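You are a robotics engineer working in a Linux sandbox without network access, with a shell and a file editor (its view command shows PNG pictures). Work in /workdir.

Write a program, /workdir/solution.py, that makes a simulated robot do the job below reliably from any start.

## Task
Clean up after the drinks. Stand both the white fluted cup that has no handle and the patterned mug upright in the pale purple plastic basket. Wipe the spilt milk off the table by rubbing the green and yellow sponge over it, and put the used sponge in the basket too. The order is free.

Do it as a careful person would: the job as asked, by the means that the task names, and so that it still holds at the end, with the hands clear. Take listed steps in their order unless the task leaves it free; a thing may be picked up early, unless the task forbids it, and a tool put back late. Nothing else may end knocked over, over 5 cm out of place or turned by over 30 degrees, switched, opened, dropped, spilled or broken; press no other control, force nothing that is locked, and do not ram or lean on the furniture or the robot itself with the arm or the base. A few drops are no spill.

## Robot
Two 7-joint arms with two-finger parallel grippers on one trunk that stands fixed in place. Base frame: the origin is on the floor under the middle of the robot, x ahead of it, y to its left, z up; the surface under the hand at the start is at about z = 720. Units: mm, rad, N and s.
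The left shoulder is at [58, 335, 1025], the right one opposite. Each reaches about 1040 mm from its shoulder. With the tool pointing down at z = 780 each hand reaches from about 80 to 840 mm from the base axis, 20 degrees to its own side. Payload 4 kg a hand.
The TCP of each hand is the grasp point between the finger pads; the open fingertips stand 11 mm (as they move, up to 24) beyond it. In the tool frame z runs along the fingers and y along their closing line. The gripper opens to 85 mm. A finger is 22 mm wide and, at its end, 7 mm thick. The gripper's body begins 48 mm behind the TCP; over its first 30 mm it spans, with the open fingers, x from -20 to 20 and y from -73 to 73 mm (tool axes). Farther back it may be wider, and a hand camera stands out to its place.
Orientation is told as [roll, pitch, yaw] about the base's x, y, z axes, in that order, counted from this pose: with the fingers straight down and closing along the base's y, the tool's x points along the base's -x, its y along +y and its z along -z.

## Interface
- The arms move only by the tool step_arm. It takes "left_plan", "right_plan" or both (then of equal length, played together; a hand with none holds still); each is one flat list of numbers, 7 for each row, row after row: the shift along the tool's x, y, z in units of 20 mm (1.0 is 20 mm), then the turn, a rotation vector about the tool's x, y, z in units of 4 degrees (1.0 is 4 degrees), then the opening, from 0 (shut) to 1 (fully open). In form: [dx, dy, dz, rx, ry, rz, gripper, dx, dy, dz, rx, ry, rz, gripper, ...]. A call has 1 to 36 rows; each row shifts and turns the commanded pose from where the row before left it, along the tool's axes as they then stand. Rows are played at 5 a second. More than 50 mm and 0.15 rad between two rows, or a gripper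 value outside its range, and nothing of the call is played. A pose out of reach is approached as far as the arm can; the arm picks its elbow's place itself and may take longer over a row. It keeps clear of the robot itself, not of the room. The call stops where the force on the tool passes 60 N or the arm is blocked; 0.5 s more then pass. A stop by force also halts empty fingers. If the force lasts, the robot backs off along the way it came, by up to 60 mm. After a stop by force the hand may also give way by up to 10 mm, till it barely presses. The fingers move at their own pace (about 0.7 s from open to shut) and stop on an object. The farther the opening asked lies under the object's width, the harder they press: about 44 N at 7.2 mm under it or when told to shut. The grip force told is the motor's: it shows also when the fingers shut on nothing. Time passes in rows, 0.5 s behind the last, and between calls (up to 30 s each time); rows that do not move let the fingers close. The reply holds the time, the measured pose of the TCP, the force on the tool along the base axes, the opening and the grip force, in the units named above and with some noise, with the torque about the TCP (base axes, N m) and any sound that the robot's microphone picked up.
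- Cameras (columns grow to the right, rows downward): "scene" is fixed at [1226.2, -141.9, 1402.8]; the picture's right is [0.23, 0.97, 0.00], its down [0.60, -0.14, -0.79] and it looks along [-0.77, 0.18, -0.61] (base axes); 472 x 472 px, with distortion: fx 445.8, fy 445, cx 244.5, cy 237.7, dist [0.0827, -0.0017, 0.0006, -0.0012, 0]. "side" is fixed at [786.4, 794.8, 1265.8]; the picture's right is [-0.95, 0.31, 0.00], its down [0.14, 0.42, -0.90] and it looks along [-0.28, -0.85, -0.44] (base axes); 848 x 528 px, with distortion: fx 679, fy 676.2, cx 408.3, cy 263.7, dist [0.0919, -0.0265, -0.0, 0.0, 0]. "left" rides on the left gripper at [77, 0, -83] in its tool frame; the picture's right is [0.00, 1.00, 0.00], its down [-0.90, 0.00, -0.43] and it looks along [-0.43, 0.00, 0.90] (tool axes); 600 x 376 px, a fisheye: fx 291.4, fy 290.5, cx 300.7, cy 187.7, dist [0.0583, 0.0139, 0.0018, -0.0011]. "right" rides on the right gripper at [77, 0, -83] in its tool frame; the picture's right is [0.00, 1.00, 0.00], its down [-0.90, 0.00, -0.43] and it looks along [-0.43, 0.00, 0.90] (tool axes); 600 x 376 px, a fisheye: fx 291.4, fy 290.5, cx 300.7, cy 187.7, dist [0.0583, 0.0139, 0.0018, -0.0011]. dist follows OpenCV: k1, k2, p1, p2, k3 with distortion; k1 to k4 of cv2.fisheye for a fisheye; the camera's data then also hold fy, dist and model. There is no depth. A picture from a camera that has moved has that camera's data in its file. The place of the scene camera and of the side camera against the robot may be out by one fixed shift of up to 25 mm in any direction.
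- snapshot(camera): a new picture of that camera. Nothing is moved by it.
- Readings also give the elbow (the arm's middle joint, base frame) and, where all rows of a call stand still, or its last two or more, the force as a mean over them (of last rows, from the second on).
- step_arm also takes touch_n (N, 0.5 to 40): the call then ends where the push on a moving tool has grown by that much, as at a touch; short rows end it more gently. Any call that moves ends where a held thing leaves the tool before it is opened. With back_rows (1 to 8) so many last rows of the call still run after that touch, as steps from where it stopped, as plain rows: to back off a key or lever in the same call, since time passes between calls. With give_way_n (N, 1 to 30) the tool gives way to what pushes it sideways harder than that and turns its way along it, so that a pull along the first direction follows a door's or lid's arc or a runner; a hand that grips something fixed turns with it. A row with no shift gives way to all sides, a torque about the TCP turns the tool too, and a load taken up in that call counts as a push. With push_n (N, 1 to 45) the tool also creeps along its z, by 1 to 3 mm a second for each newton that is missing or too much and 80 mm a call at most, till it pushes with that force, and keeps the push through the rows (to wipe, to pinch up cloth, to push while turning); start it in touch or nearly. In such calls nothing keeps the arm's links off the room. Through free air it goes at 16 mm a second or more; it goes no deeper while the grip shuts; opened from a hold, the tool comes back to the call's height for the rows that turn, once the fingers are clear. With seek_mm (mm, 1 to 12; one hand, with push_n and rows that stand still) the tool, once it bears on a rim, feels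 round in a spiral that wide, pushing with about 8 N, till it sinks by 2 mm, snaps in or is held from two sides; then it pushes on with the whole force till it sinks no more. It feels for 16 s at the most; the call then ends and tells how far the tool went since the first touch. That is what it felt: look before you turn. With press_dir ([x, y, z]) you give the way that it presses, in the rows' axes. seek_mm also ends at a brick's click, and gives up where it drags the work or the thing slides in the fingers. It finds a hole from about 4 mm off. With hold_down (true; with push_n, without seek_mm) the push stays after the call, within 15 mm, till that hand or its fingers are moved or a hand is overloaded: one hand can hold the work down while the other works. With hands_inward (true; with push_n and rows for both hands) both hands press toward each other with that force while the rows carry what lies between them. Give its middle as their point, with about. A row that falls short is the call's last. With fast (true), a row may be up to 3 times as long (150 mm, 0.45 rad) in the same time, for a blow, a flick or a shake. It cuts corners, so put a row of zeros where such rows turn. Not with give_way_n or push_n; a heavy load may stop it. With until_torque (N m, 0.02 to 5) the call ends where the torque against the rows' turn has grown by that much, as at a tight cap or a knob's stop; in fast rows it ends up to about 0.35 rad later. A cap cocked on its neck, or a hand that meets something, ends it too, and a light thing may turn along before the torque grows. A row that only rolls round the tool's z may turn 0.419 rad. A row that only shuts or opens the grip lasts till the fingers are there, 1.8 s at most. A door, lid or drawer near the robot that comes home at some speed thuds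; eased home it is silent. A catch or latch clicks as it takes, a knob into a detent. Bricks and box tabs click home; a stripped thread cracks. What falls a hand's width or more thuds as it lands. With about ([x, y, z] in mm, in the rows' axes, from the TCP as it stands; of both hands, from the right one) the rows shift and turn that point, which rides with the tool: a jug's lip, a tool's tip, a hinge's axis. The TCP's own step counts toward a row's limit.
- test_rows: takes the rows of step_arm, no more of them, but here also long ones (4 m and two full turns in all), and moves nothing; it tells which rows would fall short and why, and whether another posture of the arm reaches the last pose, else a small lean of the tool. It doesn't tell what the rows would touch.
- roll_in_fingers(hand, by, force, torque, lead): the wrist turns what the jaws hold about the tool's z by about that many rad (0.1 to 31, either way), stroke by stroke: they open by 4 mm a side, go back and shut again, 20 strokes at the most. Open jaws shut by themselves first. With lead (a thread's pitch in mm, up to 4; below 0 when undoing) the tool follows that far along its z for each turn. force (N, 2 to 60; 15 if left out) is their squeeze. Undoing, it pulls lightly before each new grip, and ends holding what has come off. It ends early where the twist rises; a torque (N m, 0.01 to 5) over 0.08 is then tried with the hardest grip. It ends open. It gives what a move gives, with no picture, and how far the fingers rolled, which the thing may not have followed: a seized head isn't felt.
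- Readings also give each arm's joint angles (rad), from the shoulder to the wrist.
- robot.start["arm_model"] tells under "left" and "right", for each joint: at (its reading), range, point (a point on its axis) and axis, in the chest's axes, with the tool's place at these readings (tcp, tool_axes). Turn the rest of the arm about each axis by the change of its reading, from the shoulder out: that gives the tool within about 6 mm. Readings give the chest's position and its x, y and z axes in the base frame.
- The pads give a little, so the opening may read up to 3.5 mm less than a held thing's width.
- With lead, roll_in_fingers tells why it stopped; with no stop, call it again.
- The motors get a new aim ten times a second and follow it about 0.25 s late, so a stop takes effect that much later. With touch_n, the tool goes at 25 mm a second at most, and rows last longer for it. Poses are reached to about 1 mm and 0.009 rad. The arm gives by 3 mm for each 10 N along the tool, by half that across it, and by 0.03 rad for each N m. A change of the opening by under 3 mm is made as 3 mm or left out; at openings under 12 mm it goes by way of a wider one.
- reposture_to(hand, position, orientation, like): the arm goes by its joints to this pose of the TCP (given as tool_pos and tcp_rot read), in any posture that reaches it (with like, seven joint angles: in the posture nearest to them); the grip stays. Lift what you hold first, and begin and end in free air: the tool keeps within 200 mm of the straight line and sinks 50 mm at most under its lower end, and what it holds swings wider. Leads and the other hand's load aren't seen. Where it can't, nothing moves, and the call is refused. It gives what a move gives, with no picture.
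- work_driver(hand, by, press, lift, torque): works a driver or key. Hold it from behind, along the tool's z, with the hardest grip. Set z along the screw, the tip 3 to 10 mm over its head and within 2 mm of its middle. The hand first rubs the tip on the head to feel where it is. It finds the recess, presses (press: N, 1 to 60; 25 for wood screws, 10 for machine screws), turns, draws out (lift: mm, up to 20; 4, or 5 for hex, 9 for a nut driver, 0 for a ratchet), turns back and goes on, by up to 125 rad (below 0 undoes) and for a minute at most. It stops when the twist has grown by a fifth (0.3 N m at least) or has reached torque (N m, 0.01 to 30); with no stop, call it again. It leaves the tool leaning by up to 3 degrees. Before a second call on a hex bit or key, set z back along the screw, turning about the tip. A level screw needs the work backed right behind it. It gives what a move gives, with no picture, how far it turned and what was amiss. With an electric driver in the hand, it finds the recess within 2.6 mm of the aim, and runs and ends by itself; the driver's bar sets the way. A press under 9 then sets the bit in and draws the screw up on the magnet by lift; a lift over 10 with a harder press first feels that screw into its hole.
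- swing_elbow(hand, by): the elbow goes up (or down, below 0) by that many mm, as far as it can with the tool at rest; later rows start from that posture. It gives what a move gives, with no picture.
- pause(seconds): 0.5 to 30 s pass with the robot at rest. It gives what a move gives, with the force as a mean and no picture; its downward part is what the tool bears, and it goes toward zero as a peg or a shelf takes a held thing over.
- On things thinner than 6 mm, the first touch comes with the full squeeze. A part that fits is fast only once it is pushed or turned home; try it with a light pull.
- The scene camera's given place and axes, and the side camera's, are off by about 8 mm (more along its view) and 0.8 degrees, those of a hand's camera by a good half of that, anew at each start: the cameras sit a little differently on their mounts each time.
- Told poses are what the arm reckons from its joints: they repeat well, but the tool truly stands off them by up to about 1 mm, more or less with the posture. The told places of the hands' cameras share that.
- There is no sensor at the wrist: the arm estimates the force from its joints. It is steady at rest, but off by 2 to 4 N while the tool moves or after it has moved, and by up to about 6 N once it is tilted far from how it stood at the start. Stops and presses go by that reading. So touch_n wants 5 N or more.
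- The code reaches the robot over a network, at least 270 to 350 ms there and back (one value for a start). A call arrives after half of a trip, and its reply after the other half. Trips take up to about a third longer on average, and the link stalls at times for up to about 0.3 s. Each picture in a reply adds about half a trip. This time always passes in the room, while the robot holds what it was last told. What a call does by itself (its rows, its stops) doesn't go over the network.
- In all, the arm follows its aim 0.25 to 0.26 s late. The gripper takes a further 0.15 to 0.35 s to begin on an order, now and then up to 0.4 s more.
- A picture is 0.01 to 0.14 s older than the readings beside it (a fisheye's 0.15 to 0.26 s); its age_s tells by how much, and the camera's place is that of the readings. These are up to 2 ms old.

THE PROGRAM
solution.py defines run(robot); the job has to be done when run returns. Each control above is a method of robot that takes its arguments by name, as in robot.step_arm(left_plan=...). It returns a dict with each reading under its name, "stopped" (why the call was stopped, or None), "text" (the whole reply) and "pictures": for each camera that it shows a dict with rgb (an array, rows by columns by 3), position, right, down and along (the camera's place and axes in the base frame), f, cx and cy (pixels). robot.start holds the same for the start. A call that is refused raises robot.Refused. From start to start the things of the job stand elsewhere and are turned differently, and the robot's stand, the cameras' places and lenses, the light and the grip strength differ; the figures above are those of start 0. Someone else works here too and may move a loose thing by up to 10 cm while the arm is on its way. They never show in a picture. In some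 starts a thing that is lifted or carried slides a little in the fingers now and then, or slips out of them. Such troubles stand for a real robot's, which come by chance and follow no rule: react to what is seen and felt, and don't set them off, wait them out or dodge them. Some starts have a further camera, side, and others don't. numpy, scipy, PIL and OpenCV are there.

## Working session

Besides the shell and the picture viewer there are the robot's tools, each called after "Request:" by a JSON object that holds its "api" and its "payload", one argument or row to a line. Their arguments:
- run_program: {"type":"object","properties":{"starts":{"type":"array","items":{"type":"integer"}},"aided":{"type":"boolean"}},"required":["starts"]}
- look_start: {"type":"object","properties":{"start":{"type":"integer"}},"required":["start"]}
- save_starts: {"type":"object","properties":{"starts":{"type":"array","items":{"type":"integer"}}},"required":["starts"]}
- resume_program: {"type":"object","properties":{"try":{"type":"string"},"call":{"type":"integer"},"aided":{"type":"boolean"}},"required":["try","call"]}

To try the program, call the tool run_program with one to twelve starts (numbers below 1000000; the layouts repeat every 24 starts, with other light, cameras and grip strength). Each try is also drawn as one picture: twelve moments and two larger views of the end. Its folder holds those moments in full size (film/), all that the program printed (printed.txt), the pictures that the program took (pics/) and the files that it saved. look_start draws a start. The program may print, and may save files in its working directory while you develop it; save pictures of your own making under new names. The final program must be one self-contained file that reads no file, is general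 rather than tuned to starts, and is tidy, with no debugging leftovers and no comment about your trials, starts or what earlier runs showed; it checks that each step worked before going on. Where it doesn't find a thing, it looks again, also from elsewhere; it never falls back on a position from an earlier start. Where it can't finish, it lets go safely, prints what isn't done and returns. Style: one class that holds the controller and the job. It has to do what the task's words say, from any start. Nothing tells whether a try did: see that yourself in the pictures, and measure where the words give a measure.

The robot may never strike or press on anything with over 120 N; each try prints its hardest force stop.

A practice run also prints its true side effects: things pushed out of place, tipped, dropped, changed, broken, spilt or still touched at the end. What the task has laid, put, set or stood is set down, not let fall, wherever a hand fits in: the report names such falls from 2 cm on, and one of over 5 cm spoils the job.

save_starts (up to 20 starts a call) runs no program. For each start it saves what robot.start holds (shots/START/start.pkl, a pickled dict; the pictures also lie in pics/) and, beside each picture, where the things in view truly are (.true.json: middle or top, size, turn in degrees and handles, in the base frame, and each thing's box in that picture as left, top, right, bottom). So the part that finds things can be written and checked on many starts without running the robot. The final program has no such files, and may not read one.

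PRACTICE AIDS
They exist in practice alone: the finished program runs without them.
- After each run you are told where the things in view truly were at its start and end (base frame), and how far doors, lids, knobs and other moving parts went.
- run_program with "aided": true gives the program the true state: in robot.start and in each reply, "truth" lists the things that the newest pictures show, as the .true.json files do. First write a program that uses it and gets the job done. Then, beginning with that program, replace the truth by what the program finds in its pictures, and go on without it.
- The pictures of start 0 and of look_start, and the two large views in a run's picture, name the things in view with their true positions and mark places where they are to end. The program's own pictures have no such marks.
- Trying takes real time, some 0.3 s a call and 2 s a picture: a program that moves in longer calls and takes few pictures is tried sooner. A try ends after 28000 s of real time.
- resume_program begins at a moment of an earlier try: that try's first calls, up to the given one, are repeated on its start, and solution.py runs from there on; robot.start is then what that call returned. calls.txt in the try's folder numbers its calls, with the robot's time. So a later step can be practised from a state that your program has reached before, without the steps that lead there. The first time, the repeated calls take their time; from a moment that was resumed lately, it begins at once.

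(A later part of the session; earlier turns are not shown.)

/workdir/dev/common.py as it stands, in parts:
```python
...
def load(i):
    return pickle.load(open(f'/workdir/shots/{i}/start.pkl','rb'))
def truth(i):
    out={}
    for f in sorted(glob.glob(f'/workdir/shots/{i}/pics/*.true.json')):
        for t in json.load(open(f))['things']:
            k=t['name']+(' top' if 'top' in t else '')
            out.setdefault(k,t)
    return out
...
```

View /workdir/dev/a.png

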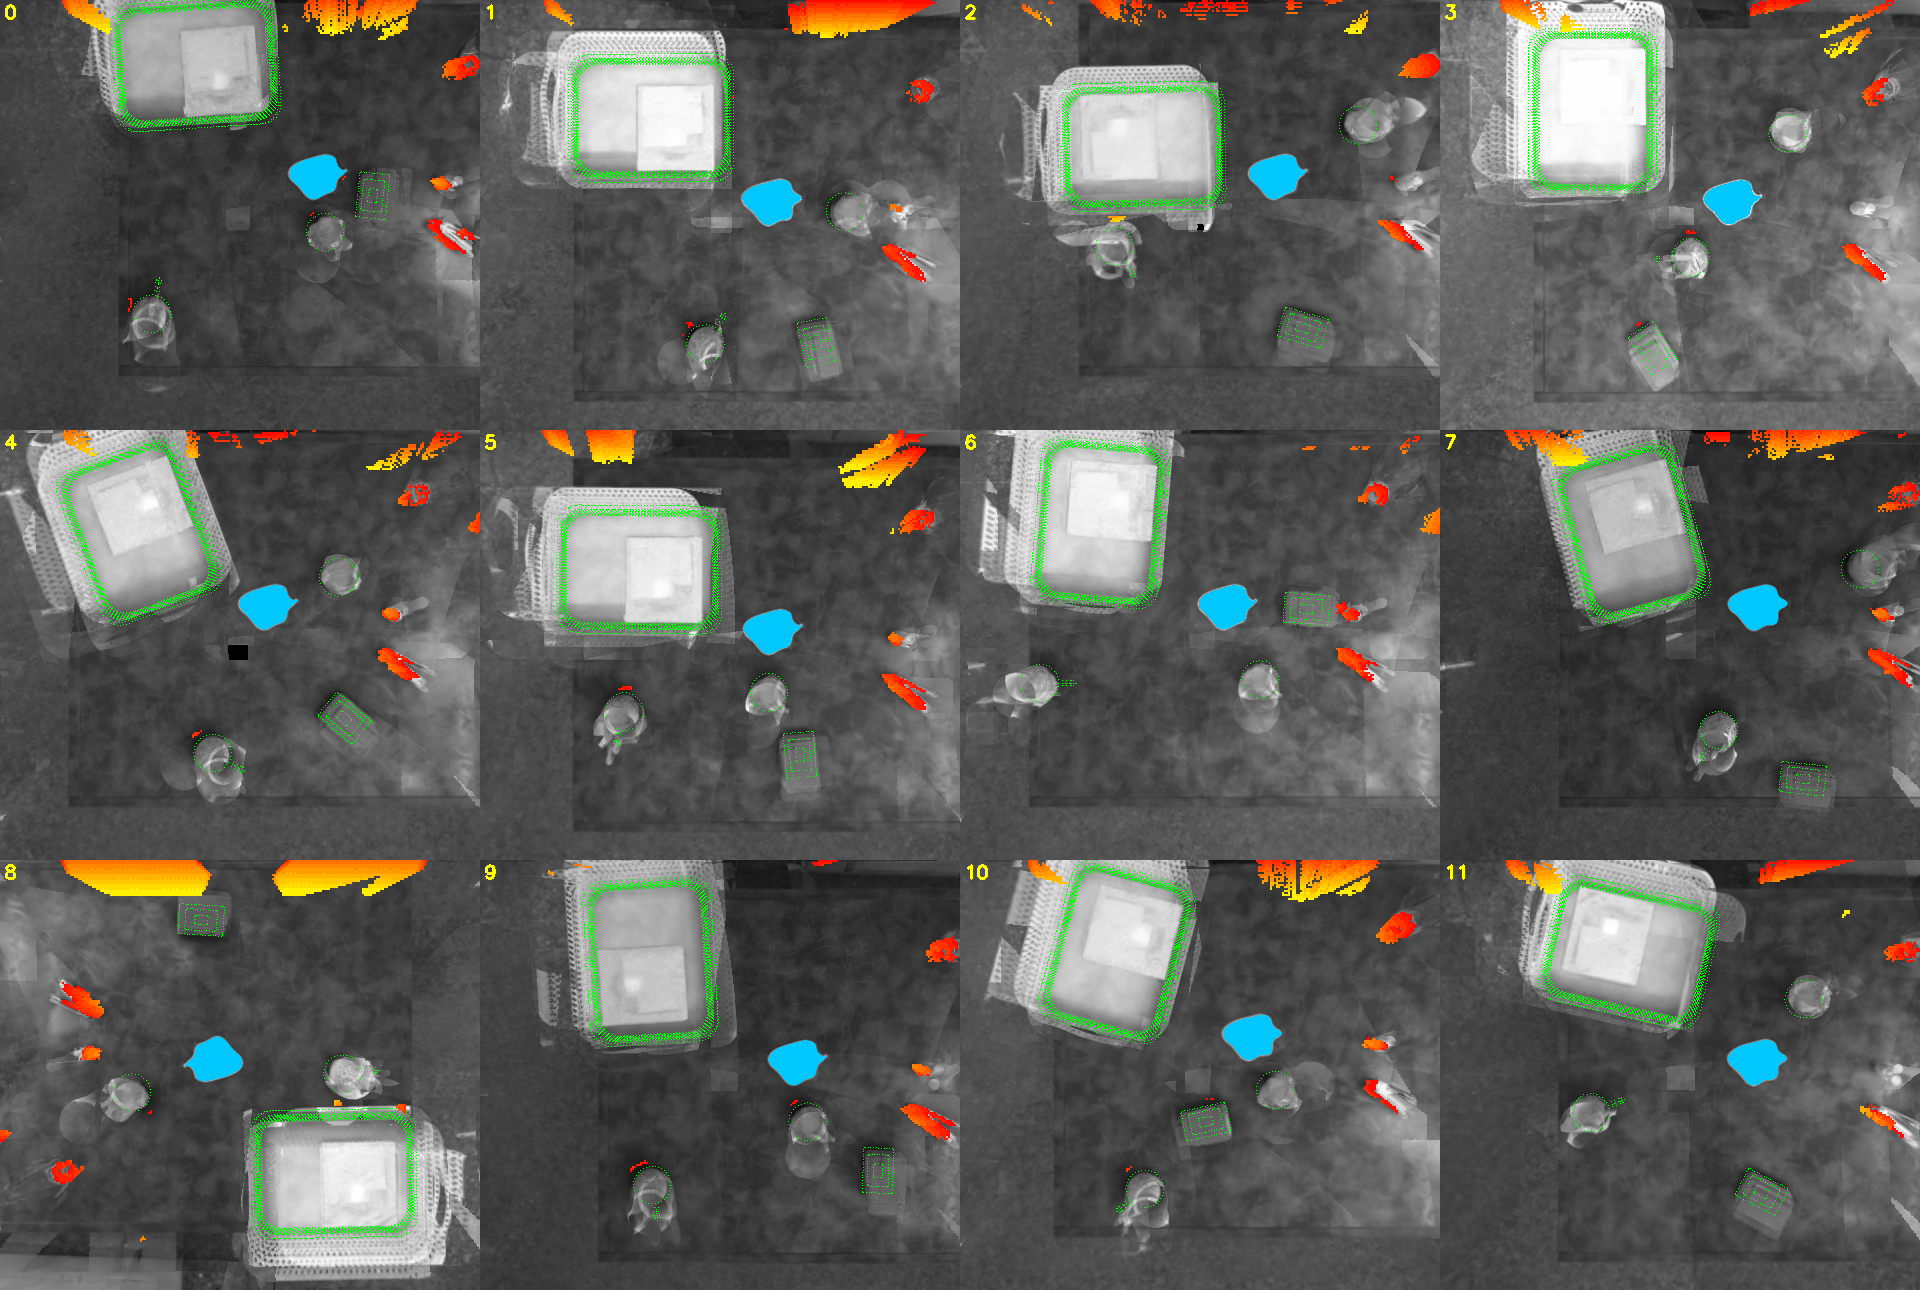

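```bash
cd /workdir && ls -la . dev && cat dev/part_head.py && cat dev/part_vision.py
```

```text
.:
total 32
drwxr-xr-x  7 agent agent 4096 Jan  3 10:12 .
drwxr-xr-x 22 root  root  4096 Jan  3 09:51 ..
drwxr-xr-x  2 agent agent 4096 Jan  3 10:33 dev
drwxr-xr-x  2 agent agent 4096 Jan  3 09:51 pics
drwxr-xr-x 17 agent agent 4096 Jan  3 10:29 runs
drwxr-xr-x 42 agent agent 4096 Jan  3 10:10 shots
-rw-r--r--  1 agent agent 1083 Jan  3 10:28 solution.py
drwxr-xr-x  3 agent agent 4096 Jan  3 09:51 start0

dev:
total 16824
drwxr-xr-x 2 agent agent    4096 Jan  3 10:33 .
drwxr-xr-x 7 agent agent    4096 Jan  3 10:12 ..
-rw-r--r-- 1 agent agent     293 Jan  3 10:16 E0.pkl
-rw-r--r-- 1 agent agent 3024558 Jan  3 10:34 a.png
-rw-r--r-- 1 agent agent 1168242 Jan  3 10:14 b.png
-rw-r--r-- 1 agent agent     984 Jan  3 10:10 common.py
-rw-r--r-- 1 agent agent 4321563 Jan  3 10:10 hand0.png
-rw-r--r-- 1 agent agent    2762 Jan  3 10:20 lab.py
-rw-r--r-- 1 agent agent    3518 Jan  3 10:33 part_head.py
-rw-r--r-- 1 agent agent   16380 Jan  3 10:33 part_vision.py
-rw-r--r-- 1 agent agent    1142 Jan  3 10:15 reach.py
-rw-r--r-- 1 agent agent 4350015 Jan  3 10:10 scene0.png
-rw-r--r-- 1 agent agent 4272667 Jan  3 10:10 scene1.png
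-rw-r--r-- 1 agent agent    1083 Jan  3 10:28 survey_probe.py
-rw-r--r-- 1 agent agent    1240 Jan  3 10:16 t1.py
-rw-r--r-- 1 agent agent    1739 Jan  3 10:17 t2.py
-rw-r--r-- 1 agent agent     426 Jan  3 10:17 t3.py
-rw-r--r-- 1 agent agent    2404 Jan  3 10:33 test_vis.py
-rw-r--r-- 1 agent agent    3592 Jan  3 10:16 vis.py
"""Clean up after the drinks: cup and mug into the basket, wipe up the milk, sponge into the basket.

Lengths are in mm and angles in rad, in the robot's base frame; heights count from the table top.
A hand pose is (x, y, z, heading, lean): the fingers lean from straight down toward the heading,
they close level and across it, and the hand's camera is on the upper side.
"""
import itertools

import cv2
import numpy as np
from scipy.optimize import least_squares, minimize
from scipy.spatial import cKDTree
from scipy.spatial.transform import Rotation

TABLE = 720.0
WORKSPACE = (200.0, 1060.0, -480.0, 480.0)

# The robot.
SIDE = {"left": 1, "right": -1}
SHOULDER = np.array([58.0, 335.0, 1025.0])
UPPER_ARM, FOREARM, WRIST_TO_TCP = 421.0, 314.5, 309.5
FINGERS_DOWN = np.diag([-1.0, 1.0, -1.0])
FULL_OPENING = 85.0
MOUNT_SPREAD = np.array([3.0, 3.0, 3.0, 0.005, 0.005, 0.005])

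# The things.
LIP_RADIUS = 36.5
LIP_HEIGHT = {"cup": 73.5, "mug": 84.5}
HANDLE = np.array([[46.0, 71.0], [54.0, 70.0], [62.0, 65.0], [67.0, 56.0], [68.0, 45.0], [63.0, 32.0]])
SPONGE = np.array([45.0, 30.0, 32.0])  # half length, half width, height
BASKET_RIM = np.array([165.0, 128.0, 87.0])  # half length, half width, height
BASKET_FLOOR = np.array([146.0, 107.0, 3.0])
BASKET_CORNER, BASKET_HANDLE_RISE = 40.0, 15.0


def wrap(angle):
    return (angle + np.pi) % (2 * np.pi) - np.pi


def unit(angle):
    return np.stack([np.cos(angle), np.sin(angle)], -1)


def at_height(xy, height):
    xy = np.asarray(xy, float)
    return np.concatenate([xy, np.broadcast_to(TABLE + height, xy.shape[:-1])[..., None]], -1)


def to_base(points, place):
    """Points given in a thing's own frame, for the thing at place (x, y, z of its foot, yaw)."""
    place = np.asarray(place, float)[..., None, :]
    c, s = np.cos(place[..., 3]), np.sin(place[..., 3])
    x, y, z = points.T[:3]
    return place[..., :3] + np.stack([c * x - s * y, s * x + c * y, z + 0 * c], -1)


def to_own(xy, place):
    offset = np.asarray(xy, float)[..., :2] - place[:2]
    return np.stack([offset @ unit(place[3]), offset @ unit(place[3] + np.pi / 2)], -1)


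def rounded_rectangle(half_x, half_y, corner, height, spacing):
    """Points along a level outline and their outward normals."""
    inner = np.array([half_x, half_y]) - corner
    hubs = inner * np.array([[1, 1], [-1, 1], [-1, -1], [1, -1], [1, 1]])
    points, normals = [], []
    for k in range(4):
        arc = unit((k + np.linspace(0, 1, max(2, int(1.57 * corner / spacing)), endpoint=False)) * np.pi / 2)
        out = unit((k + 1) * np.pi / 2)
        side = np.linspace(hubs[k], hubs[k + 1], int(np.linalg.norm(hubs[k + 1] - hubs[k]) / spacing), endpoint=False)
        points += [hubs[k] + corner * arc, side + corner * out]
        normals += [arc, np.tile(out, (len(side), 1))]
    points, normals = np.concatenate(points), np.concatenate(normals)
    return np.c_[points, np.full(len(points), height)], np.c_[normals, np.zeros(len(points))]


def plane(region, cell, height):
    """A grid of points on a level plane; rows run along x and columns along y."""
    x0, x1, y0, y1 = region
    return at_height(np.stack(np.meshgrid(np.arange(x0, x1, cell), np.arange(y0, y1, cell), indexing="ij"), -1), height)


def around(xy, half):
    return xy[0] - half, xy[0] + half, xy[1] - half, xy[1] + half


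def disc(radius):
    return cv2.getStructuringElement(cv2.MORPH_ELLIPSE, (2 * radius + 1, 2 * radius + 1))


def blur(image, sigma):
    return cv2.GaussianBlur(image, (0, 0), sigma)


    # ------------------------------------------------------------------ cameras

    def make_view(self, camera, picture):
        """A picture with the channels that are searched and a mask of what the own fingers leave free."""
        view = dict(picture, camera=camera)
        u, _, v = np.linalg.svd(np.array([picture["right"], picture["down"], picture["along"]], float).T)
        view["axes"] = u @ v
        rgb = picture["rgb"].astype(np.float32)
        red, green, blue = np.moveaxis(rgb, 2, 0)
        view["grey"] = rgb.mean(2)
        view["light"] = np.log(view["grey"] + 10)
        view["green"] = blur(3 * (green - np.maximum(red, blue)) / (view["grey"] + 20), 0.7)
        view["free"] = np.ones(red.shape, np.float32)
        if camera in SIDE:
            finger = np.array([[85, 37], [140, 37], [215, 100], [280, 200], [60, 200]])
            for sign in (1, -1):
                cv2.fillPoly(view["free"], [np.int32(finger * [sign, 1] + [view["cx"], view["cy"]])], 0)
            view["free"][-22:] = 0
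        return view

    def camera_frame(self, view, mount=None):
        mount = self.mount[view["camera"]] if mount is None else mount
        axes = view["axes"]
        return view["position"] + axes @ mount[:3], axes @ Rotation.from_rotvec(mount[3:]).as_matrix()

    def project(self, view, points):
        origin, axes = self.camera_frame(view)
        x, y, z = np.moveaxis(((points - origin) @ axes).astype(np.float32), -1, 0)
        radius = np.hypot(x, y) + 1e-6
        angle = np.minimum(np.arctan2(radius, z), 1.5)
        k = [float(value) for value in view["dist"]]
        if view.get("model") == "fisheye":
            t = angle * angle
            scale = angle * (1 + t * (k[0] + t * (k[1] + t * (k[2] + t * k[3])))) / radius
        else:
            slope = np.tan(np.minimum(angle, 0.9))
            scale = slope * (1 + slope ** 2 * (k[0] + slope ** 2 * k[1])) / radius
        return np.stack([view["cx"] + view["f"] * scale * x, view["cy"] + view["fy"] * scale * y], -1)

    def sample(self, view, points, *channels):
        """The values of the picture's channels at an array of points; 'free' is zero outside the picture."""
        pixels = self.project(view, np.atleast_3d(points.T).T if points.ndim == 2 else points).astype(np.float32)
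        if points.ndim == 2:
            pixels = self.project(view, points[None]).astype(np.float32)
        return [cv2.remap(view[name], pixels, None, cv2.INTER_LINEAR,
                          borderMode=cv2.BORDER_CONSTANT if name == "free" else cv2.BORDER_REPLICATE
                          ).reshape(points.shape[:-1]) for name in channels]

    def without(self, view, clouds, margin=4):
        """The view with the outlines of these point clouds masked out."""
        free = view["free"].copy()
        for cloud in clouds:
            hull = cv2.convexHull(np.int32(np.round(self.project(view, cloud))))
            cv2.fillPoly(free, [hull], 0)
            cv2.polylines(free, [hull], True, 0, 2 * margin)
        return dict(view, free=free)

    def calibrate(self, views):
        """Finds how the hand cameras sit on their mounts, by making the views agree on the table's grain."""
        cell, half, reach = 2.0, 12, 8
        grid = plane(WORKSPACE, cell, 0.0)
        grain, usable = [], []
        for view in views:
            light, free = self.sample(view, grid, "light", "free")
            grain.append(blur(light, 1.0) - blur(light, 4.0))
            square = np.ones((2 * (half + reach) + 1,) * 2, np.uint8)
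            usable.append(cv2.erode(np.uint8(free > 0.99), square, borderValue=0))
        pairs = []
        for a, b in itertools.combinations(range(len(views)), 2):
            matches = []
            for i, j in np.argwhere((usable[a] & usable[b])[::16, ::16]) * 16:
                wide = half + reach
                fit = cv2.matchTemplate(grain[b][i - wide:i + wide + 1, j - wide:j + wide + 1],
                                        grain[a][i - half:i + half + 1, j - half:j + half + 1], cv2.TM_CCOEFF_NORMED)
                u, v = np.unravel_index(fit.argmax(), fit.shape)
                if fit[u, v] < 0.6 or min(u, v) == 0 or max(u, v) == 2 * reach:
                    continue
                before, after = fit[[u - 1, u], [v, v - 1]], fit[[u + 1, u], [v, v + 1]]
                sharpness = 2 * fit[u, v] - before - after
                if sharpness.min() > 0.03:
                    shift = np.array([u, v]) - reach + (after - before) / (2 * sharpness)
                    matches.append([grid[i, j], grid[i, j] + cell * np.r_[shift, 0]])
            if matches:
                frames = [self.camera_frame(views[k]) for k in (a, b)]
                pairs.append([(views[k], (points - origin) @ axes)
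                              for k, points, (origin, axes) in zip((a, b), np.swapaxes(matches, 0, 1), frames)])
        if not pairs:
            return

        def mounts(x):
            return dict(zip(SIDE, x.reshape(2, 6) * MOUNT_SPREAD))

        def on_table(view, rays, x):
            origin, axes = self.camera_frame(view, mounts(x)[view["camera"]])
            rays = rays @ axes.T
            return origin[:2] + rays[:, :2] * (TABLE - origin[2]) / rays[:, 2:]

        def mismatch(x):
            return np.concatenate([on_table(*a, x) - on_table(*b, x) for a, b in pairs])

        x = np.zeros(12)
        for tolerance in (4.0, 2.0, 1.0, 1.0):
            weight = 1 / (1 + (mismatch(x) ** 2).sum(1, keepdims=True) / tolerance ** 2)
            x = least_squares(lambda y: np.r_[(mismatch(y) * weight).ravel(), y], x, max_nfev=4).x
        self.mount.update(mounts(x))

    # ------------------------------------------------------------------ shapes

    @staticmethod
    def outline(name):
        """The top edge by which a thing is recognised, with its normals, and the channel that shows it."""
        if name in LIP_HEIGHT:
            return (*rounded_rectangle(LIP_RADIUS, LIP_RADIUS, LIP_RADIUS, LIP_HEIGHT[name], 2.0), "light")
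        if name == "sponge":
            return (*rounded_rectangle(*SPONGE[:2], 6.0, SPONGE[2] - 1, 2.0), "green")
        points, normals = rounded_rectangle(*BASKET_RIM[:2], BASKET_CORNER, BASKET_RIM[2], 4.0)
        level = np.abs(points[:, 1]) > 60
        return points[level], normals[level], "light"

    @staticmethod
    def surface(name):
        """Points on a thing's surface, in its own frame."""
        if name == "sponge":
            return np.concatenate([rounded_rectangle(*SPONGE[:2] * size, 3.0, height, 5.0)[0] for size, height in
                                   ((1, 2.0), (1, 16.0), (1, SPONGE[2]), (0.7, SPONGE[2]), (0.3, SPONGE[2]))])
        if name == "basket":
            rings = [rounded_rectangle(*size[:2], BASKET_CORNER, size[2], 6.0)[0]
                     for size in np.linspace(BASKET_FLOOR, BASKET_RIM - [8, 8, 0], 13)]
            rim = rounded_rectangle(*BASKET_RIM[:2], BASKET_CORNER, BASKET_RIM[2], 6.0)[0]
            rim[:, 2] += BASKET_HANDLE_RISE * np.clip(1.5 - np.abs(rim[:, 1]) / 50, 0, 1)
            return np.concatenate(rings + [rim, rim * [0.965, 1, 1]])
        body = [rounded_rectangle(37.5, 37.5, 37.5, height, 6.0)[0]
                for height in np.linspace(4, LIP_HEIGHT[name] + 1.5, 10)]
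        if name == "mug":
            body += [np.c_[HANDLE[:, 0] + dx, np.full(len(HANDLE), dy), HANDLE[:, 1] + dz]
                     for dx, dy, dz in ((0, 5, 0), (0, -5, 0), (5, 0, 0), (0, 0, 5))]
        return np.concatenate(body)

    def cloud(self, name):
        return to_base(self.surface(name), self.places[name])

    # ------------------------------------------------------------------ finding things

    def candidates(self, name, views, region, foot, count=3):
        """The places in a region where the views' edges best follow the thing's outline."""
        points, normals, channel = self.outline(name)
        cell = 4.0 if name == "basket" else 2.0
        half = int(np.linalg.norm(points[:, :2], axis=1).max() / cell) + 2
        grid = plane(np.add(region, half * cell * np.array([-1, 1, -1, 1])), cell, foot + points[0, 2])
        edges = np.zeros((3, *grid.shape[:2]), np.float32)
        for view in views:
            image, free = self.sample(view, grid, channel, "free")
            free = cv2.erode(np.float32(free > 0.99), disc(1))
            slope = np.array(np.gradient(blur(image, 0.8)))
            edges[:2] += free * slope / (np.hypot(*slope) + 0.06)
            edges[2] += free
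        found = []
        for yaw in [0.0] if name in LIP_HEIGHT else np.radians(np.arange(0, 180, 4)):
            cells = np.int32(np.round(to_base(points, [0, 0, 0, yaw])[:, :2] / cell)) + half
            kernel = np.zeros((3, 2 * half + 1, 2 * half + 1), np.float32)
            weights = np.c_[-to_base(normals, [0, 0, 0, yaw])[:, :2], np.ones(len(cells))] / len(cells)
            np.add.at(kernel, (slice(None), cells[:, 0], cells[:, 1]), weights.T)
            along_x, along_y, seen = (cv2.matchTemplate(e, k, cv2.TM_CCORR) for e, k in zip(edges, kernel))
            score = (along_x + along_y) / (seen + 0.15 * len(views))
            for _ in range(count):
                i, j = np.unravel_index(score.argmax(), score.shape)
                found.append((score[i, j], *grid[i + half, j + half, :2], TABLE + foot, yaw))
                cv2.circle(score, (int(j), int(i)), int(30 / cell), -1, -1)
        best = []
        for _, *place in sorted(found, reverse=True):
            if len(best) < count and all(np.hypot(*(place[:2] - other[:2])) > 25 for other in best):
                best.append(np.array(place))
        return best

    def edge_contrast(self, name, views, place, width=1.5):
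        """The drop across the thing's outline at each of its points that the views show."""
        points, normals, channel = self.outline(name)
        drops = []
        for view in views:
            step = width * np.linalg.norm(to_base(points, place).mean(0) - view["position"]) / view["f"]
            pair = np.array([to_base(points + side * step * normals, place) for side in (-1, 1)])
            image, free = self.sample(view, pair, "grey" if channel == "light" else channel, "free")
            drop = (image[0] - image[1]) / (150 if channel == "light" else 1.5)
            drops.append(drop[free.min(0) > 0.99])
        return np.concatenate(drops)

    def refine(self, name, views, place, free_height=False):
        """Moves the outline onto the edges; gives the place, the share of the outline found and the share seen."""
        scale = np.diag([2.0, 2.0, 3.0, 0.015 if name == "basket" else 0.04])
        scale = scale[[True, True, free_height, name not in LIP_HEIGHT]]
        simplex = np.r_[np.zeros((1, len(scale))), np.eye(len(scale))]
        for width in (2.5, 1.2):
            def loss(x):
                drops = self.edge_contrast(name, views, place + x @ scale, width)
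                return -drops.sum() / (len(drops) + 10)
            options = {"initial_simplex": simplex, "xatol": 0.05, "fatol": 1.0, "maxfev": 120}
            place = place + minimize(loss, simplex[0], method="Nelder-Mead", options=options).x @ scale
        drops = self.edge_contrast(name, views, place)
        found = np.clip(drops / 0.15, -1, 1).sum() / max(len(drops), 1)
        return place, found, len(drops) / len(self.outline(name)[0])

    def handle_direction(self, views, place):
        """Where the mug's handle stands out as a bright ridge, and how clearly."""
        yaws = np.radians(np.arange(0, 360, 3))
        places = np.c_[np.tile(place[:3], (len(yaws), 1)), yaws]
        ridge = np.concatenate([np.insert(HANDLE[:5], 1, side, axis=1) for side in (0, -11, 11)])
        total, seen = np.zeros(len(yaws)), np.zeros(len(yaws))
        for view in views:
            light, free = (a.reshape(len(yaws), 3, -1) for a in self.sample(view, to_base(ridge, places), "light", "free"))
            free = free.min(1) > 0.99
            total += (np.clip(light[:, 0] - light[:, 1:].max(1), -0.3, 1) * free).sum(1)
            seen += free.sum(1)
        score = total / (seen + len(views))
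        score = score + (np.roll(score, 1) + np.roll(score, -1)) / 2
        return wrap(yaws[score.argmax()]), score.max() / 2

    def detect(self, name, views, region, foot=0.0):
        """The place of a thing that stands upright in the region, or None."""
        best, best_found = None, 0.55
        for place in self.candidates(name, views, region, foot):
            place, found, seen = self.refine(name, views, place)
            if found <= best_found or seen < 0.4:
                continue
            if name in LIP_HEIGHT:
                lifted = self.refine(name, views, place, free_height=True)[0]
                if abs(lifted[2] - place[2]) > 5:
                    continue
            best, best_found = place, found
        return best

    def bare_end(self, views, place):
        """The basket's place, turned so that its x axis points to the end where nothing lies on its floor."""
        x, y = np.meshgrid(np.arange(-130.0, 131, 2), np.arange(-90.0, 91, 2), indexing="ij")
        floor = to_base(np.c_[x.ravel(), y.ravel(), np.full(x.size, 5.0)], place).reshape(*x.shape, 3)
        total, seen = np.zeros(x.shape), np.zeros(x.shape)
        for view in views:
            light, free = self.sample(view, floor, "light", "free")
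            sight = view["position"] - floor
            at_rim = to_own(floor + sight * (BASKET_RIM[2] + BASKET_HANDLE_RISE) / sight[..., 2:], place)
            free = cv2.erode(np.uint8((free > 0.99) & (np.abs(at_rim) < BASKET_RIM[:2] - 16).all(-1)), disc(4))
            total += free * np.abs(blur(light, 0.8) - blur(light, 2.5))
            seen += free
        ahead, behind = (total[end].sum() / max(seen[end].sum(), 1) for end in (x > 45, x < -45))
        return place if ahead < behind else np.r_[place[:3], wrap(place[3] + np.pi)]

    def find_milk(self, views, region):
        """Points of the sharp-edged white patch that all views put on the same spot of the table, or None."""
        grid = plane(region, 2.0, 0.5)
        clouds = [self.cloud(name) for name in self.places]
        layers = []
        for view in views:
            light, free = self.sample(self.without(view, clouds, 2), grid, "light", "free")
            layers.append(np.where(free > 0.99, light - np.percentile(view["light"], 35), np.nan))
        layers = np.sort(layers, axis=0)
        seen = np.isfinite(layers).sum(0)
        low, high = (np.nan_to_num(np.take_along_axis(layers, np.int64(seen * share)[None], 0)[0]) for share in (0.25, 0.6))
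        count, labels = cv2.connectedComponents(np.uint8(low > 0.8))
        best, best_score = None, 20.0
        for label in range(1, count):
            patch = np.uint8(labels == label)
            if not 250 < patch.sum() < 8000:
                continue
            inside = patch - cv2.erode(patch, disc(2)) > 0
            outside = (cv2.dilate(patch, disc(3)) - cv2.dilate(patch, disc(1)) > 0) & (seen > 0)
            score = (np.median(low[inside]) - np.median(high[outside])) * np.sqrt(4 * patch.sum()) if outside.any() else 0
            if score > best_score:
                best, best_score = grid[patch > 0], score
        return best

    def find_clutter(self, views):
        """Points where nearly all views see something that is neither the table nor a thing of the job."""
        clouds = [self.cloud(name) for name in self.places] + ([] if self.milk is None else [self.milk])
        marked = []
        for view in views:
            smooth = blur(view["grey"], 0.7)
            ground = cv2.medianBlur(np.uint8(smooth), 51)
            odd = np.uint8(np.abs(np.log((smooth + 10) / (ground + 10.0))) > 0.33)
            marked.append(dict(self.without(view, clouds), odd=np.float32(cv2.dilate(odd, disc(1)))))
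        points = []
        for height in np.arange(5.0, 120.0, 10.0):
            grid = plane(WORKSPACE, 4.0, height)
            odd, free = np.swapaxes([self.sample(view, grid, "odd", "free") for view in marked], 0, 1) > 0.5
            points.append(grid[(free.sum(0) >= 3) & ((odd & free).sum(0) > 0.8 * free.sum(0))])
        points = np.concatenate(points)
        if len(points):
            points = points[cKDTree(points).query_ball_point(points, 12.0, return_length=True) >= 5]
        return points
```

```bash
cd /workdir && cat dev/lab.py && cat dev/test_vis.py && cat dev/common.py && cat dev/survey_probe.py && ls runs
```

```text
import numpy as np, pickle, time
from scipy.spatial.transform import Rotation as Rot
R0=np.diag([-1.,1,-1])
def rot(v): return Rot.from_rotvec(v).as_matrix()
def rz(a): return rot([0,0,a])
def hand_rot(az,tilt,spin=0.):
    """fingers lean by tilt toward azimuth az; spin 0: camera on the far/upper side"""
    return rz(az)@rot([0,-tilt,0])@rz(np.pi+spin)@R0
class Lab:
    def __init__(s,robot):
        s.r=robot; s.last=robot.start; s.grip={'left':1.,'right':1.}; s.pics=[]
    def pose(s,h):
        return np.array(s.last[h+'_tool_pos']), Rot.from_euler('xyz',s.last[h+'_tcp_rot']).as_matrix()@R0
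    def rows(s,h,p1,R1,step=40.,turn=0.14,via=None,start=None):
        p,R=start or s.pose(h)
        rv=Rot.from_matrix(R1@R.T).as_rotvec()
        n=max(1,int(np.ceil(max(np.linalg.norm(p1-p)/step,np.linalg.norm(rv)/turn))))
        out=[];pp,Rp=p,R
        for i in range(1,n+1):
            pi=p+(p1-p)*i/n; Ri=rot(rv*i/n)@R
            out.append([*(Rp.T@(pi-pp)/20),*(Rot.from_matrix(Rp.T@Ri).as_rotvec()/np.radians(4)),s.grip[h]])
            pp,Rp=pi,Ri
        return out
    def play(s,h,rows,**kw):
        for i in range(0,len(rows),36):
            t=time.time()
            r=s.r.step_arm(**{h+'_plan':[float(x) for x in np.ravel(rows[i:i+36])]},**kw)
            s.last={**s.last,**r}
            print(h,len(rows[i:i+36]),'rows t',r['time'],'pos',r[h+'_tool_pos'],'F',r[h+'_contact_force'],'gap',r[h+'_finger_gap'],r[h+'_gripper_force'],'q6',r[h+'_joint angles'][5],'stop',str(r['stopped'])[:30])
            if r['stopped']: break
        return r
    def move(s,h,p,R=None,step=40.,**kw):
        if R is None: R=s.pose(h)[1]
        return s.play(h,s.rows(h,np.array(p,float),R,step),**kw)
    def set_grip(s,h,mm):
        s.grip[h]=mm/85.
        return s.play(h,[[0,0,0,0,0,0,s.grip[h]]]*3)
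    def snap(s,c,tag=''):
        t=time.time()
        r=s.r.snapshot(camera=c); s.last={**s.last,**r}
        p=dict(r['pictures'][c]); p['tag']=tag; p['cam']=c; p['truth']=r.get('truth')
        for h in('left','right'): p[h+'_pose']=s.pose(h); p[h+'_gap']=s.last[h+'_finger_gap']
        s.pics.append(p); print('snap',len(s.pics)-1,c,tag,[(t['centre'],t.get('tilt'),t.get('top_z')) for t in r.get('truth',[]) if tag and tag in t['name']])
        return r
    def save(s): pickle.dump(s.pics,open('lab.pkl','wb'))
    def cam_at(s,h,pos,R,**kw):
        return s.move(h,np.array(pos)-R@np.array([77.,0,-83]),R,**kw)
    def repo(s,h,p,R,like=(0,.5,0,1.4,0,.9,0)):
        r=s.r.reposture_to(hand=h,position=[float(x) for x in p],orientation=[float(x) for x in Rot.from_matrix(R@R0).as_euler('xyz')],like=list(like))
        s.last={**s.last,**r}; print('repo',h,r['time'],r[h+'_tool_pos'],r[h+'_tcp_rot'],r[h+'_joint angles'],r['stopped'])
import sys,time,os
from common import *
np.set_printoptions(suppress=True,linewidth=170,precision=1)
src=open('part_head.py').read()+'class V:\n'+open('part_vision.py').read(); exec(src)
def pics(run):
    out=[]
    for f in sorted(glob.glob(run+'/pics/*.png')):
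        p=json.load(open(f[:-4]+'.json')); p={k:np.array(v) if isinstance(v,list) else v for k,v in p.items()}
        p['rgb']=cv2.imread(f)[...,::-1].copy(); out.append((os.path.basename(f)[4:-4],p))
    return out
if __name__=='__main__':
  ims=[]
  for run in sorted(glob.glob('../runs/006_*'),key=lambda r:int(r.split('start')[1])):
    i=int(run.split('start')[1]); T=truth(i); v=V(); v.mount={c:np.zeros(6) for c in('left','right','scene')}; v.places={}
    views=[v.make_view(c,p) for c,p in pics(run) if c in SIDE]
    t0=time.time(); v.calibrate(views); t1=time.time(); o=[]
    for n,tn in(('basket','plastic basket'),('cup','white fluted cup'),('mug','patterned mug'),('sponge','sponge')):
        t=T[tn]; c=np.array(t['centre'][:2])-(17.5*unit(np.radians(t['yaw'])) if n=='mug' else 0)
        cs=[v.refine(n,views,p)[1] for p in v.candidates(n,views,WORKSPACE,0)]
        p=v.detect(n,views,WORKSPACE)
        if p is None: o.append(f'{n} NONE {np.round(cs,2).tolist()}'); continue
        s=f'{n} {p[:2]-c} {np.round(cs,2).tolist()}'
        if n=='mug': p[3],q=v.handle_direction(views,p); s+=' h%.0f %.2f'%(np.degrees(wrap(p[3]-np.radians(t['yaw']))),q)
        if n=='basket': p=v.bare_end(views,p); s+=' y%.1f'%np.degrees(wrap(p[3]-np.radians(t['yaw']-90)))
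        v.places[n]=p; o.append(s)
    t2=time.time(); v.milk=v.find_milk(views,WORKSPACE); cl=v.find_clutter(views)
    print(i,*o,'t %.1f %.1f %.1f'%(t1-t0,t2-t1,time.time()-t2))
    G=plane(WORKSPACE,2,0); L=[np.where(f>.99,g,np.nan) for g,f in(v.sample(w,G,'grey','free') for w in views)]
    import warnings; warnings.simplefilter('ignore')
    im=np.dstack([np.nan_to_num(np.nanmedian(L,0)).astype(np.uint8)]*3)
    def put(P,col):
        for p in P: 
            a,b=int((p[0]-WORKSPACE[0])/2),int((p[1]-WORKSPACE[2])/2)
            if 0<=a<im.shape[0] and 0<=b<im.shape[1]: im[a,b]=col(p)
    if v.milk is not None: put(v.milk,lambda p:(0,200,255))
    for n in v.places: put(v.cloud(n),lambda p:(0,255,0))
    for d in((0,0,0),(2,0,0),(0,2,0),(2,2,0)): put(cl+d,lambda p:(255,int((p[2]-720)*2.1),0))
    ims.append(im)
  sheet(ims,4,'a.png',range(12))
import pickle, json, glob, numpy as np, cv2
def load(i):
    return pickle.load(open(f'/workdir/shots/{i}/start.pkl','rb'))
def truth(i):
    out={}
    for f in sorted(glob.glob(f'/workdir/shots/{i}/pics/*.true.json')):
        for t in json.load(open(f))['things']:
            k=t['name']+(' top' if 'top' in t else '')
            out.setdefault(k,t)
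    return out
def sheet(ims,cols,path,labels=None,scale=1):
    h=max(i.shape[0] for i in ims); w=max(i.shape[1] for i in ims)
    rows=(len(ims)+cols-1)//cols
    S=np.zeros((rows*h,cols*w,3),np.uint8)
    for k,i in enumerate(ims):
        if i.ndim==2: i=np.dstack([i]*3)
        i=np.ascontiguousarray(i).copy()
        if labels is not None: cv2.putText(i,str(labels[k]),(4,18),0,0.6,(255,255,0),2)
        S[k//cols*h:k//cols*h+i.shape[0],k%cols*w:k%cols*w+i.shape[1]]=i
    if scale!=1: S=cv2.resize(S,None,fx=scale,fy=scale,interpolation=cv2.INTER_AREA if scale<1 else cv2.INTER_CUBIC)
    cv2.imwrite(path,S[...,::-1])
import numpy as np
from scipy.spatial.transform import Rotation
HOME=np.diag([-1.,1,-1])
def frame(az,tilt): return Rotation.from_euler('ZYZ',[az,-tilt,np.pi]).as_matrix()@HOME
def run(robot):
    st={h:(np.array(robot.start[h+'_tool_pos']),-s*np.pi,0.) for h,s in(('left',1),('right',-1))}
    for x,y,z,az,tilt in((600,190,1100,-np.pi/2,0),(690,200,1080,0,np.radians(25)),(430,200,1110,0,0)):
        plans={}
        for h,s in(('left',1),('right',-1)):
            p0,a0,t0=st[h]; p1=np.array([x,s*y,z]); n=14; rows=[]; pp,Rp=p0,frame(a0,t0)
            for i in range(1,n+1):
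                f=i/n; p=p0+(p1-p0)*f; R=frame(a0+(s*az-a0)*f,t0+(tilt-t0)*f)
                rows+=[*(Rp.T@(p-pp)/20),*(Rotation.from_matrix(Rp.T@R).as_rotvec()/np.radians(4)),1.]; pp,Rp=p,R
            plans[h+'_plan']=[float(v) for v in rows]; st[h]=(p1,s*az,tilt)
        r=robot.step_arm(**plans)
        e=[np.round(np.array(r[h+'_tool_pos'])-st[h][0],1).tolist() for h in st]
        for h in st: robot.snapshot(camera=h)
    print(r['stopped'],e,r['left_joint angles'],r['right_joint angles'])
003_start0
004_start7
005_start7
006_start0
006_start1
006_start10
006_start11
006_start2
006_start3
006_start4
006_start5
006_start6
006_start7
006_start8
006_start9
```

View /workdir/start0/pics/000_scene.png

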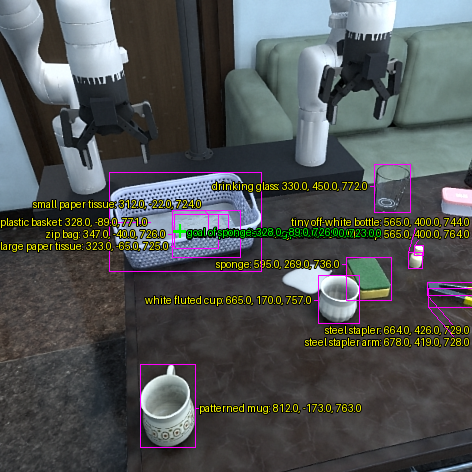

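```bash
cd /workdir/dev && cat reach.py && python -c "
from common import *
import numpy as np
for i in range(24):
    T=truth(i)
    o=[]
    for n in ('plastic basket','white fluted cup','patterned mug','sponge'):
        t=T[n]; o.append('%4.0f %4.0f %4.0f'%(t['centre'][0],t['centre'][1],t['yaw']))
    oth=[(k[:10],int(t['centre'][0]),int(t['centre'][1])) for k,t in T.items() if k not in ('plastic basket','white fluted cup','patterned mug','sponge') and 'centre' in t and abs(t['centre'][1])<600]
    print(i,' | '.join(o),oth, list(load(i)['pictures'].keys())[3:])
print(truth(0))
print(load(0)['arm_model'])
"; ls ../runs/003_start0 ../runs/003_start0/pics ../runs/005_start7/pics
```

```text
from common import *
def wd(p,side,az,t):
    w=np.array(p)-309.5*np.array([np.sin(t)*np.cos(az),np.sin(t)*np.sin(az),-np.cos(t)])
    return np.linalg.norm(w-[58,335*side,1025])
def mint(p,side,azs=None):
    if azs is None: azs=[np.arctan2(p[1]-335*side,p[0]-58)]
    for t in range(0,80):
        if min(wd(p,side,a,np.radians(t)) for a in azs)<718: return t
    return 99
for i in range(24):
    t=truth(i); o=[]
    for n,z in(('white fluted cup',778),('patterned mug',788),('plastic basket',790)):
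        p=t[n]['centre'][:2]+[z]; o.append((n.split()[-1],mint(p,1),mint(p,-1)))
    c=np.array(t['sponge']['corners'])[:,:2]; e=[c[1]-c[0],c[2]-c[1]]; e=max(e,key=np.linalg.norm); b=np.arctan2(e[1],e[0]); b=(b+np.pi/2)%np.pi-np.pi/2
    p=t['sponge']['centre'][:2]+[742]
    f=lambda d:[b+k*np.pi+np.radians(x) for k in(0,1) for x in np.linspace(-d,d,9)]
    m=t['patterned mug']; 
    bk=t['plastic basket']; v=np.array(t['zip bag']['centre'][:2])-bk['centre'][:2] if 'zip bag' in t else None
    print(i,o,'sponge',p[:2],round(np.degrees(b)),[(mint(p,1,f(d)),mint(p,-1,f(d))) for d in(0,15)],'mugyaw',m['yaw'],'free dir',bk['yaw']-90)
../runs/003_start0:
calls.txt
film
film.png
lab.pkl
pics
printed.txt
solution.py

../runs/003_start0/pics:
000_left.json
000_left.png
000_right.json
000_right.png
000_scene.json
000_scene.png
000_side.json
000_side.png
007_left.json
007_left.png
008_right.json
008_right.png
009_side.json
009_side.png
010_scene.json
010_scene.png
017_left.json
017_left.png
019_left.json
019_left.png
021_left.json
021_left.png
024_left.json
024_left.png
027_left.json
027_left.png
028_side.json
028_side.png
029_scene.json
029_scene.png
031_left.json
031_left.png
036_right.json
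036_right.png
039_right.json
039_right.png
041_right.json
041_right.png
044_right.json
044_right.png
045_side.json
045_side.png
046_scene.json
046_scene.png
051_right.json
051_right.png
053_right.json
053_right.png
055_right.json
055_right.png
058_right.json
058_right.png

../runs/005_start7/pics:
000_left.json
000_left.png
000_right.json
000_right.png
000_scene.json
000_scene.png
000_side.json
000_side.png
007_left.json
007_left.png
009_side.json
009_side.png
011_left.json
011_left.png
012_side.json
012_side.png
015_left.json
015_left.png
017_left.json
017_left.png
025_left.json
025_left.png
028_left.json
028_left.png
030_left.json
030_left.png
034_left.json
034_left.png
036_left.json
036_left.png
038_side.json
038_side.png
040_left.json
040_left.png
041_side.json
041_side.png
042_scene.json
042_scene.png
047_side.json
047_side.png
051_side.json
051_side.png
053_left.json
053_left.pngTraceback (most recent call last):
  File "<string>", line 8, in <module>
    t=T[n]; o.append('%4.0f %4.0f %4.0f'%(t['centre'][0],t['centre'][1],t['yaw']))
                                                                        ~^^^^^^^
KeyError: 'yaw'
```

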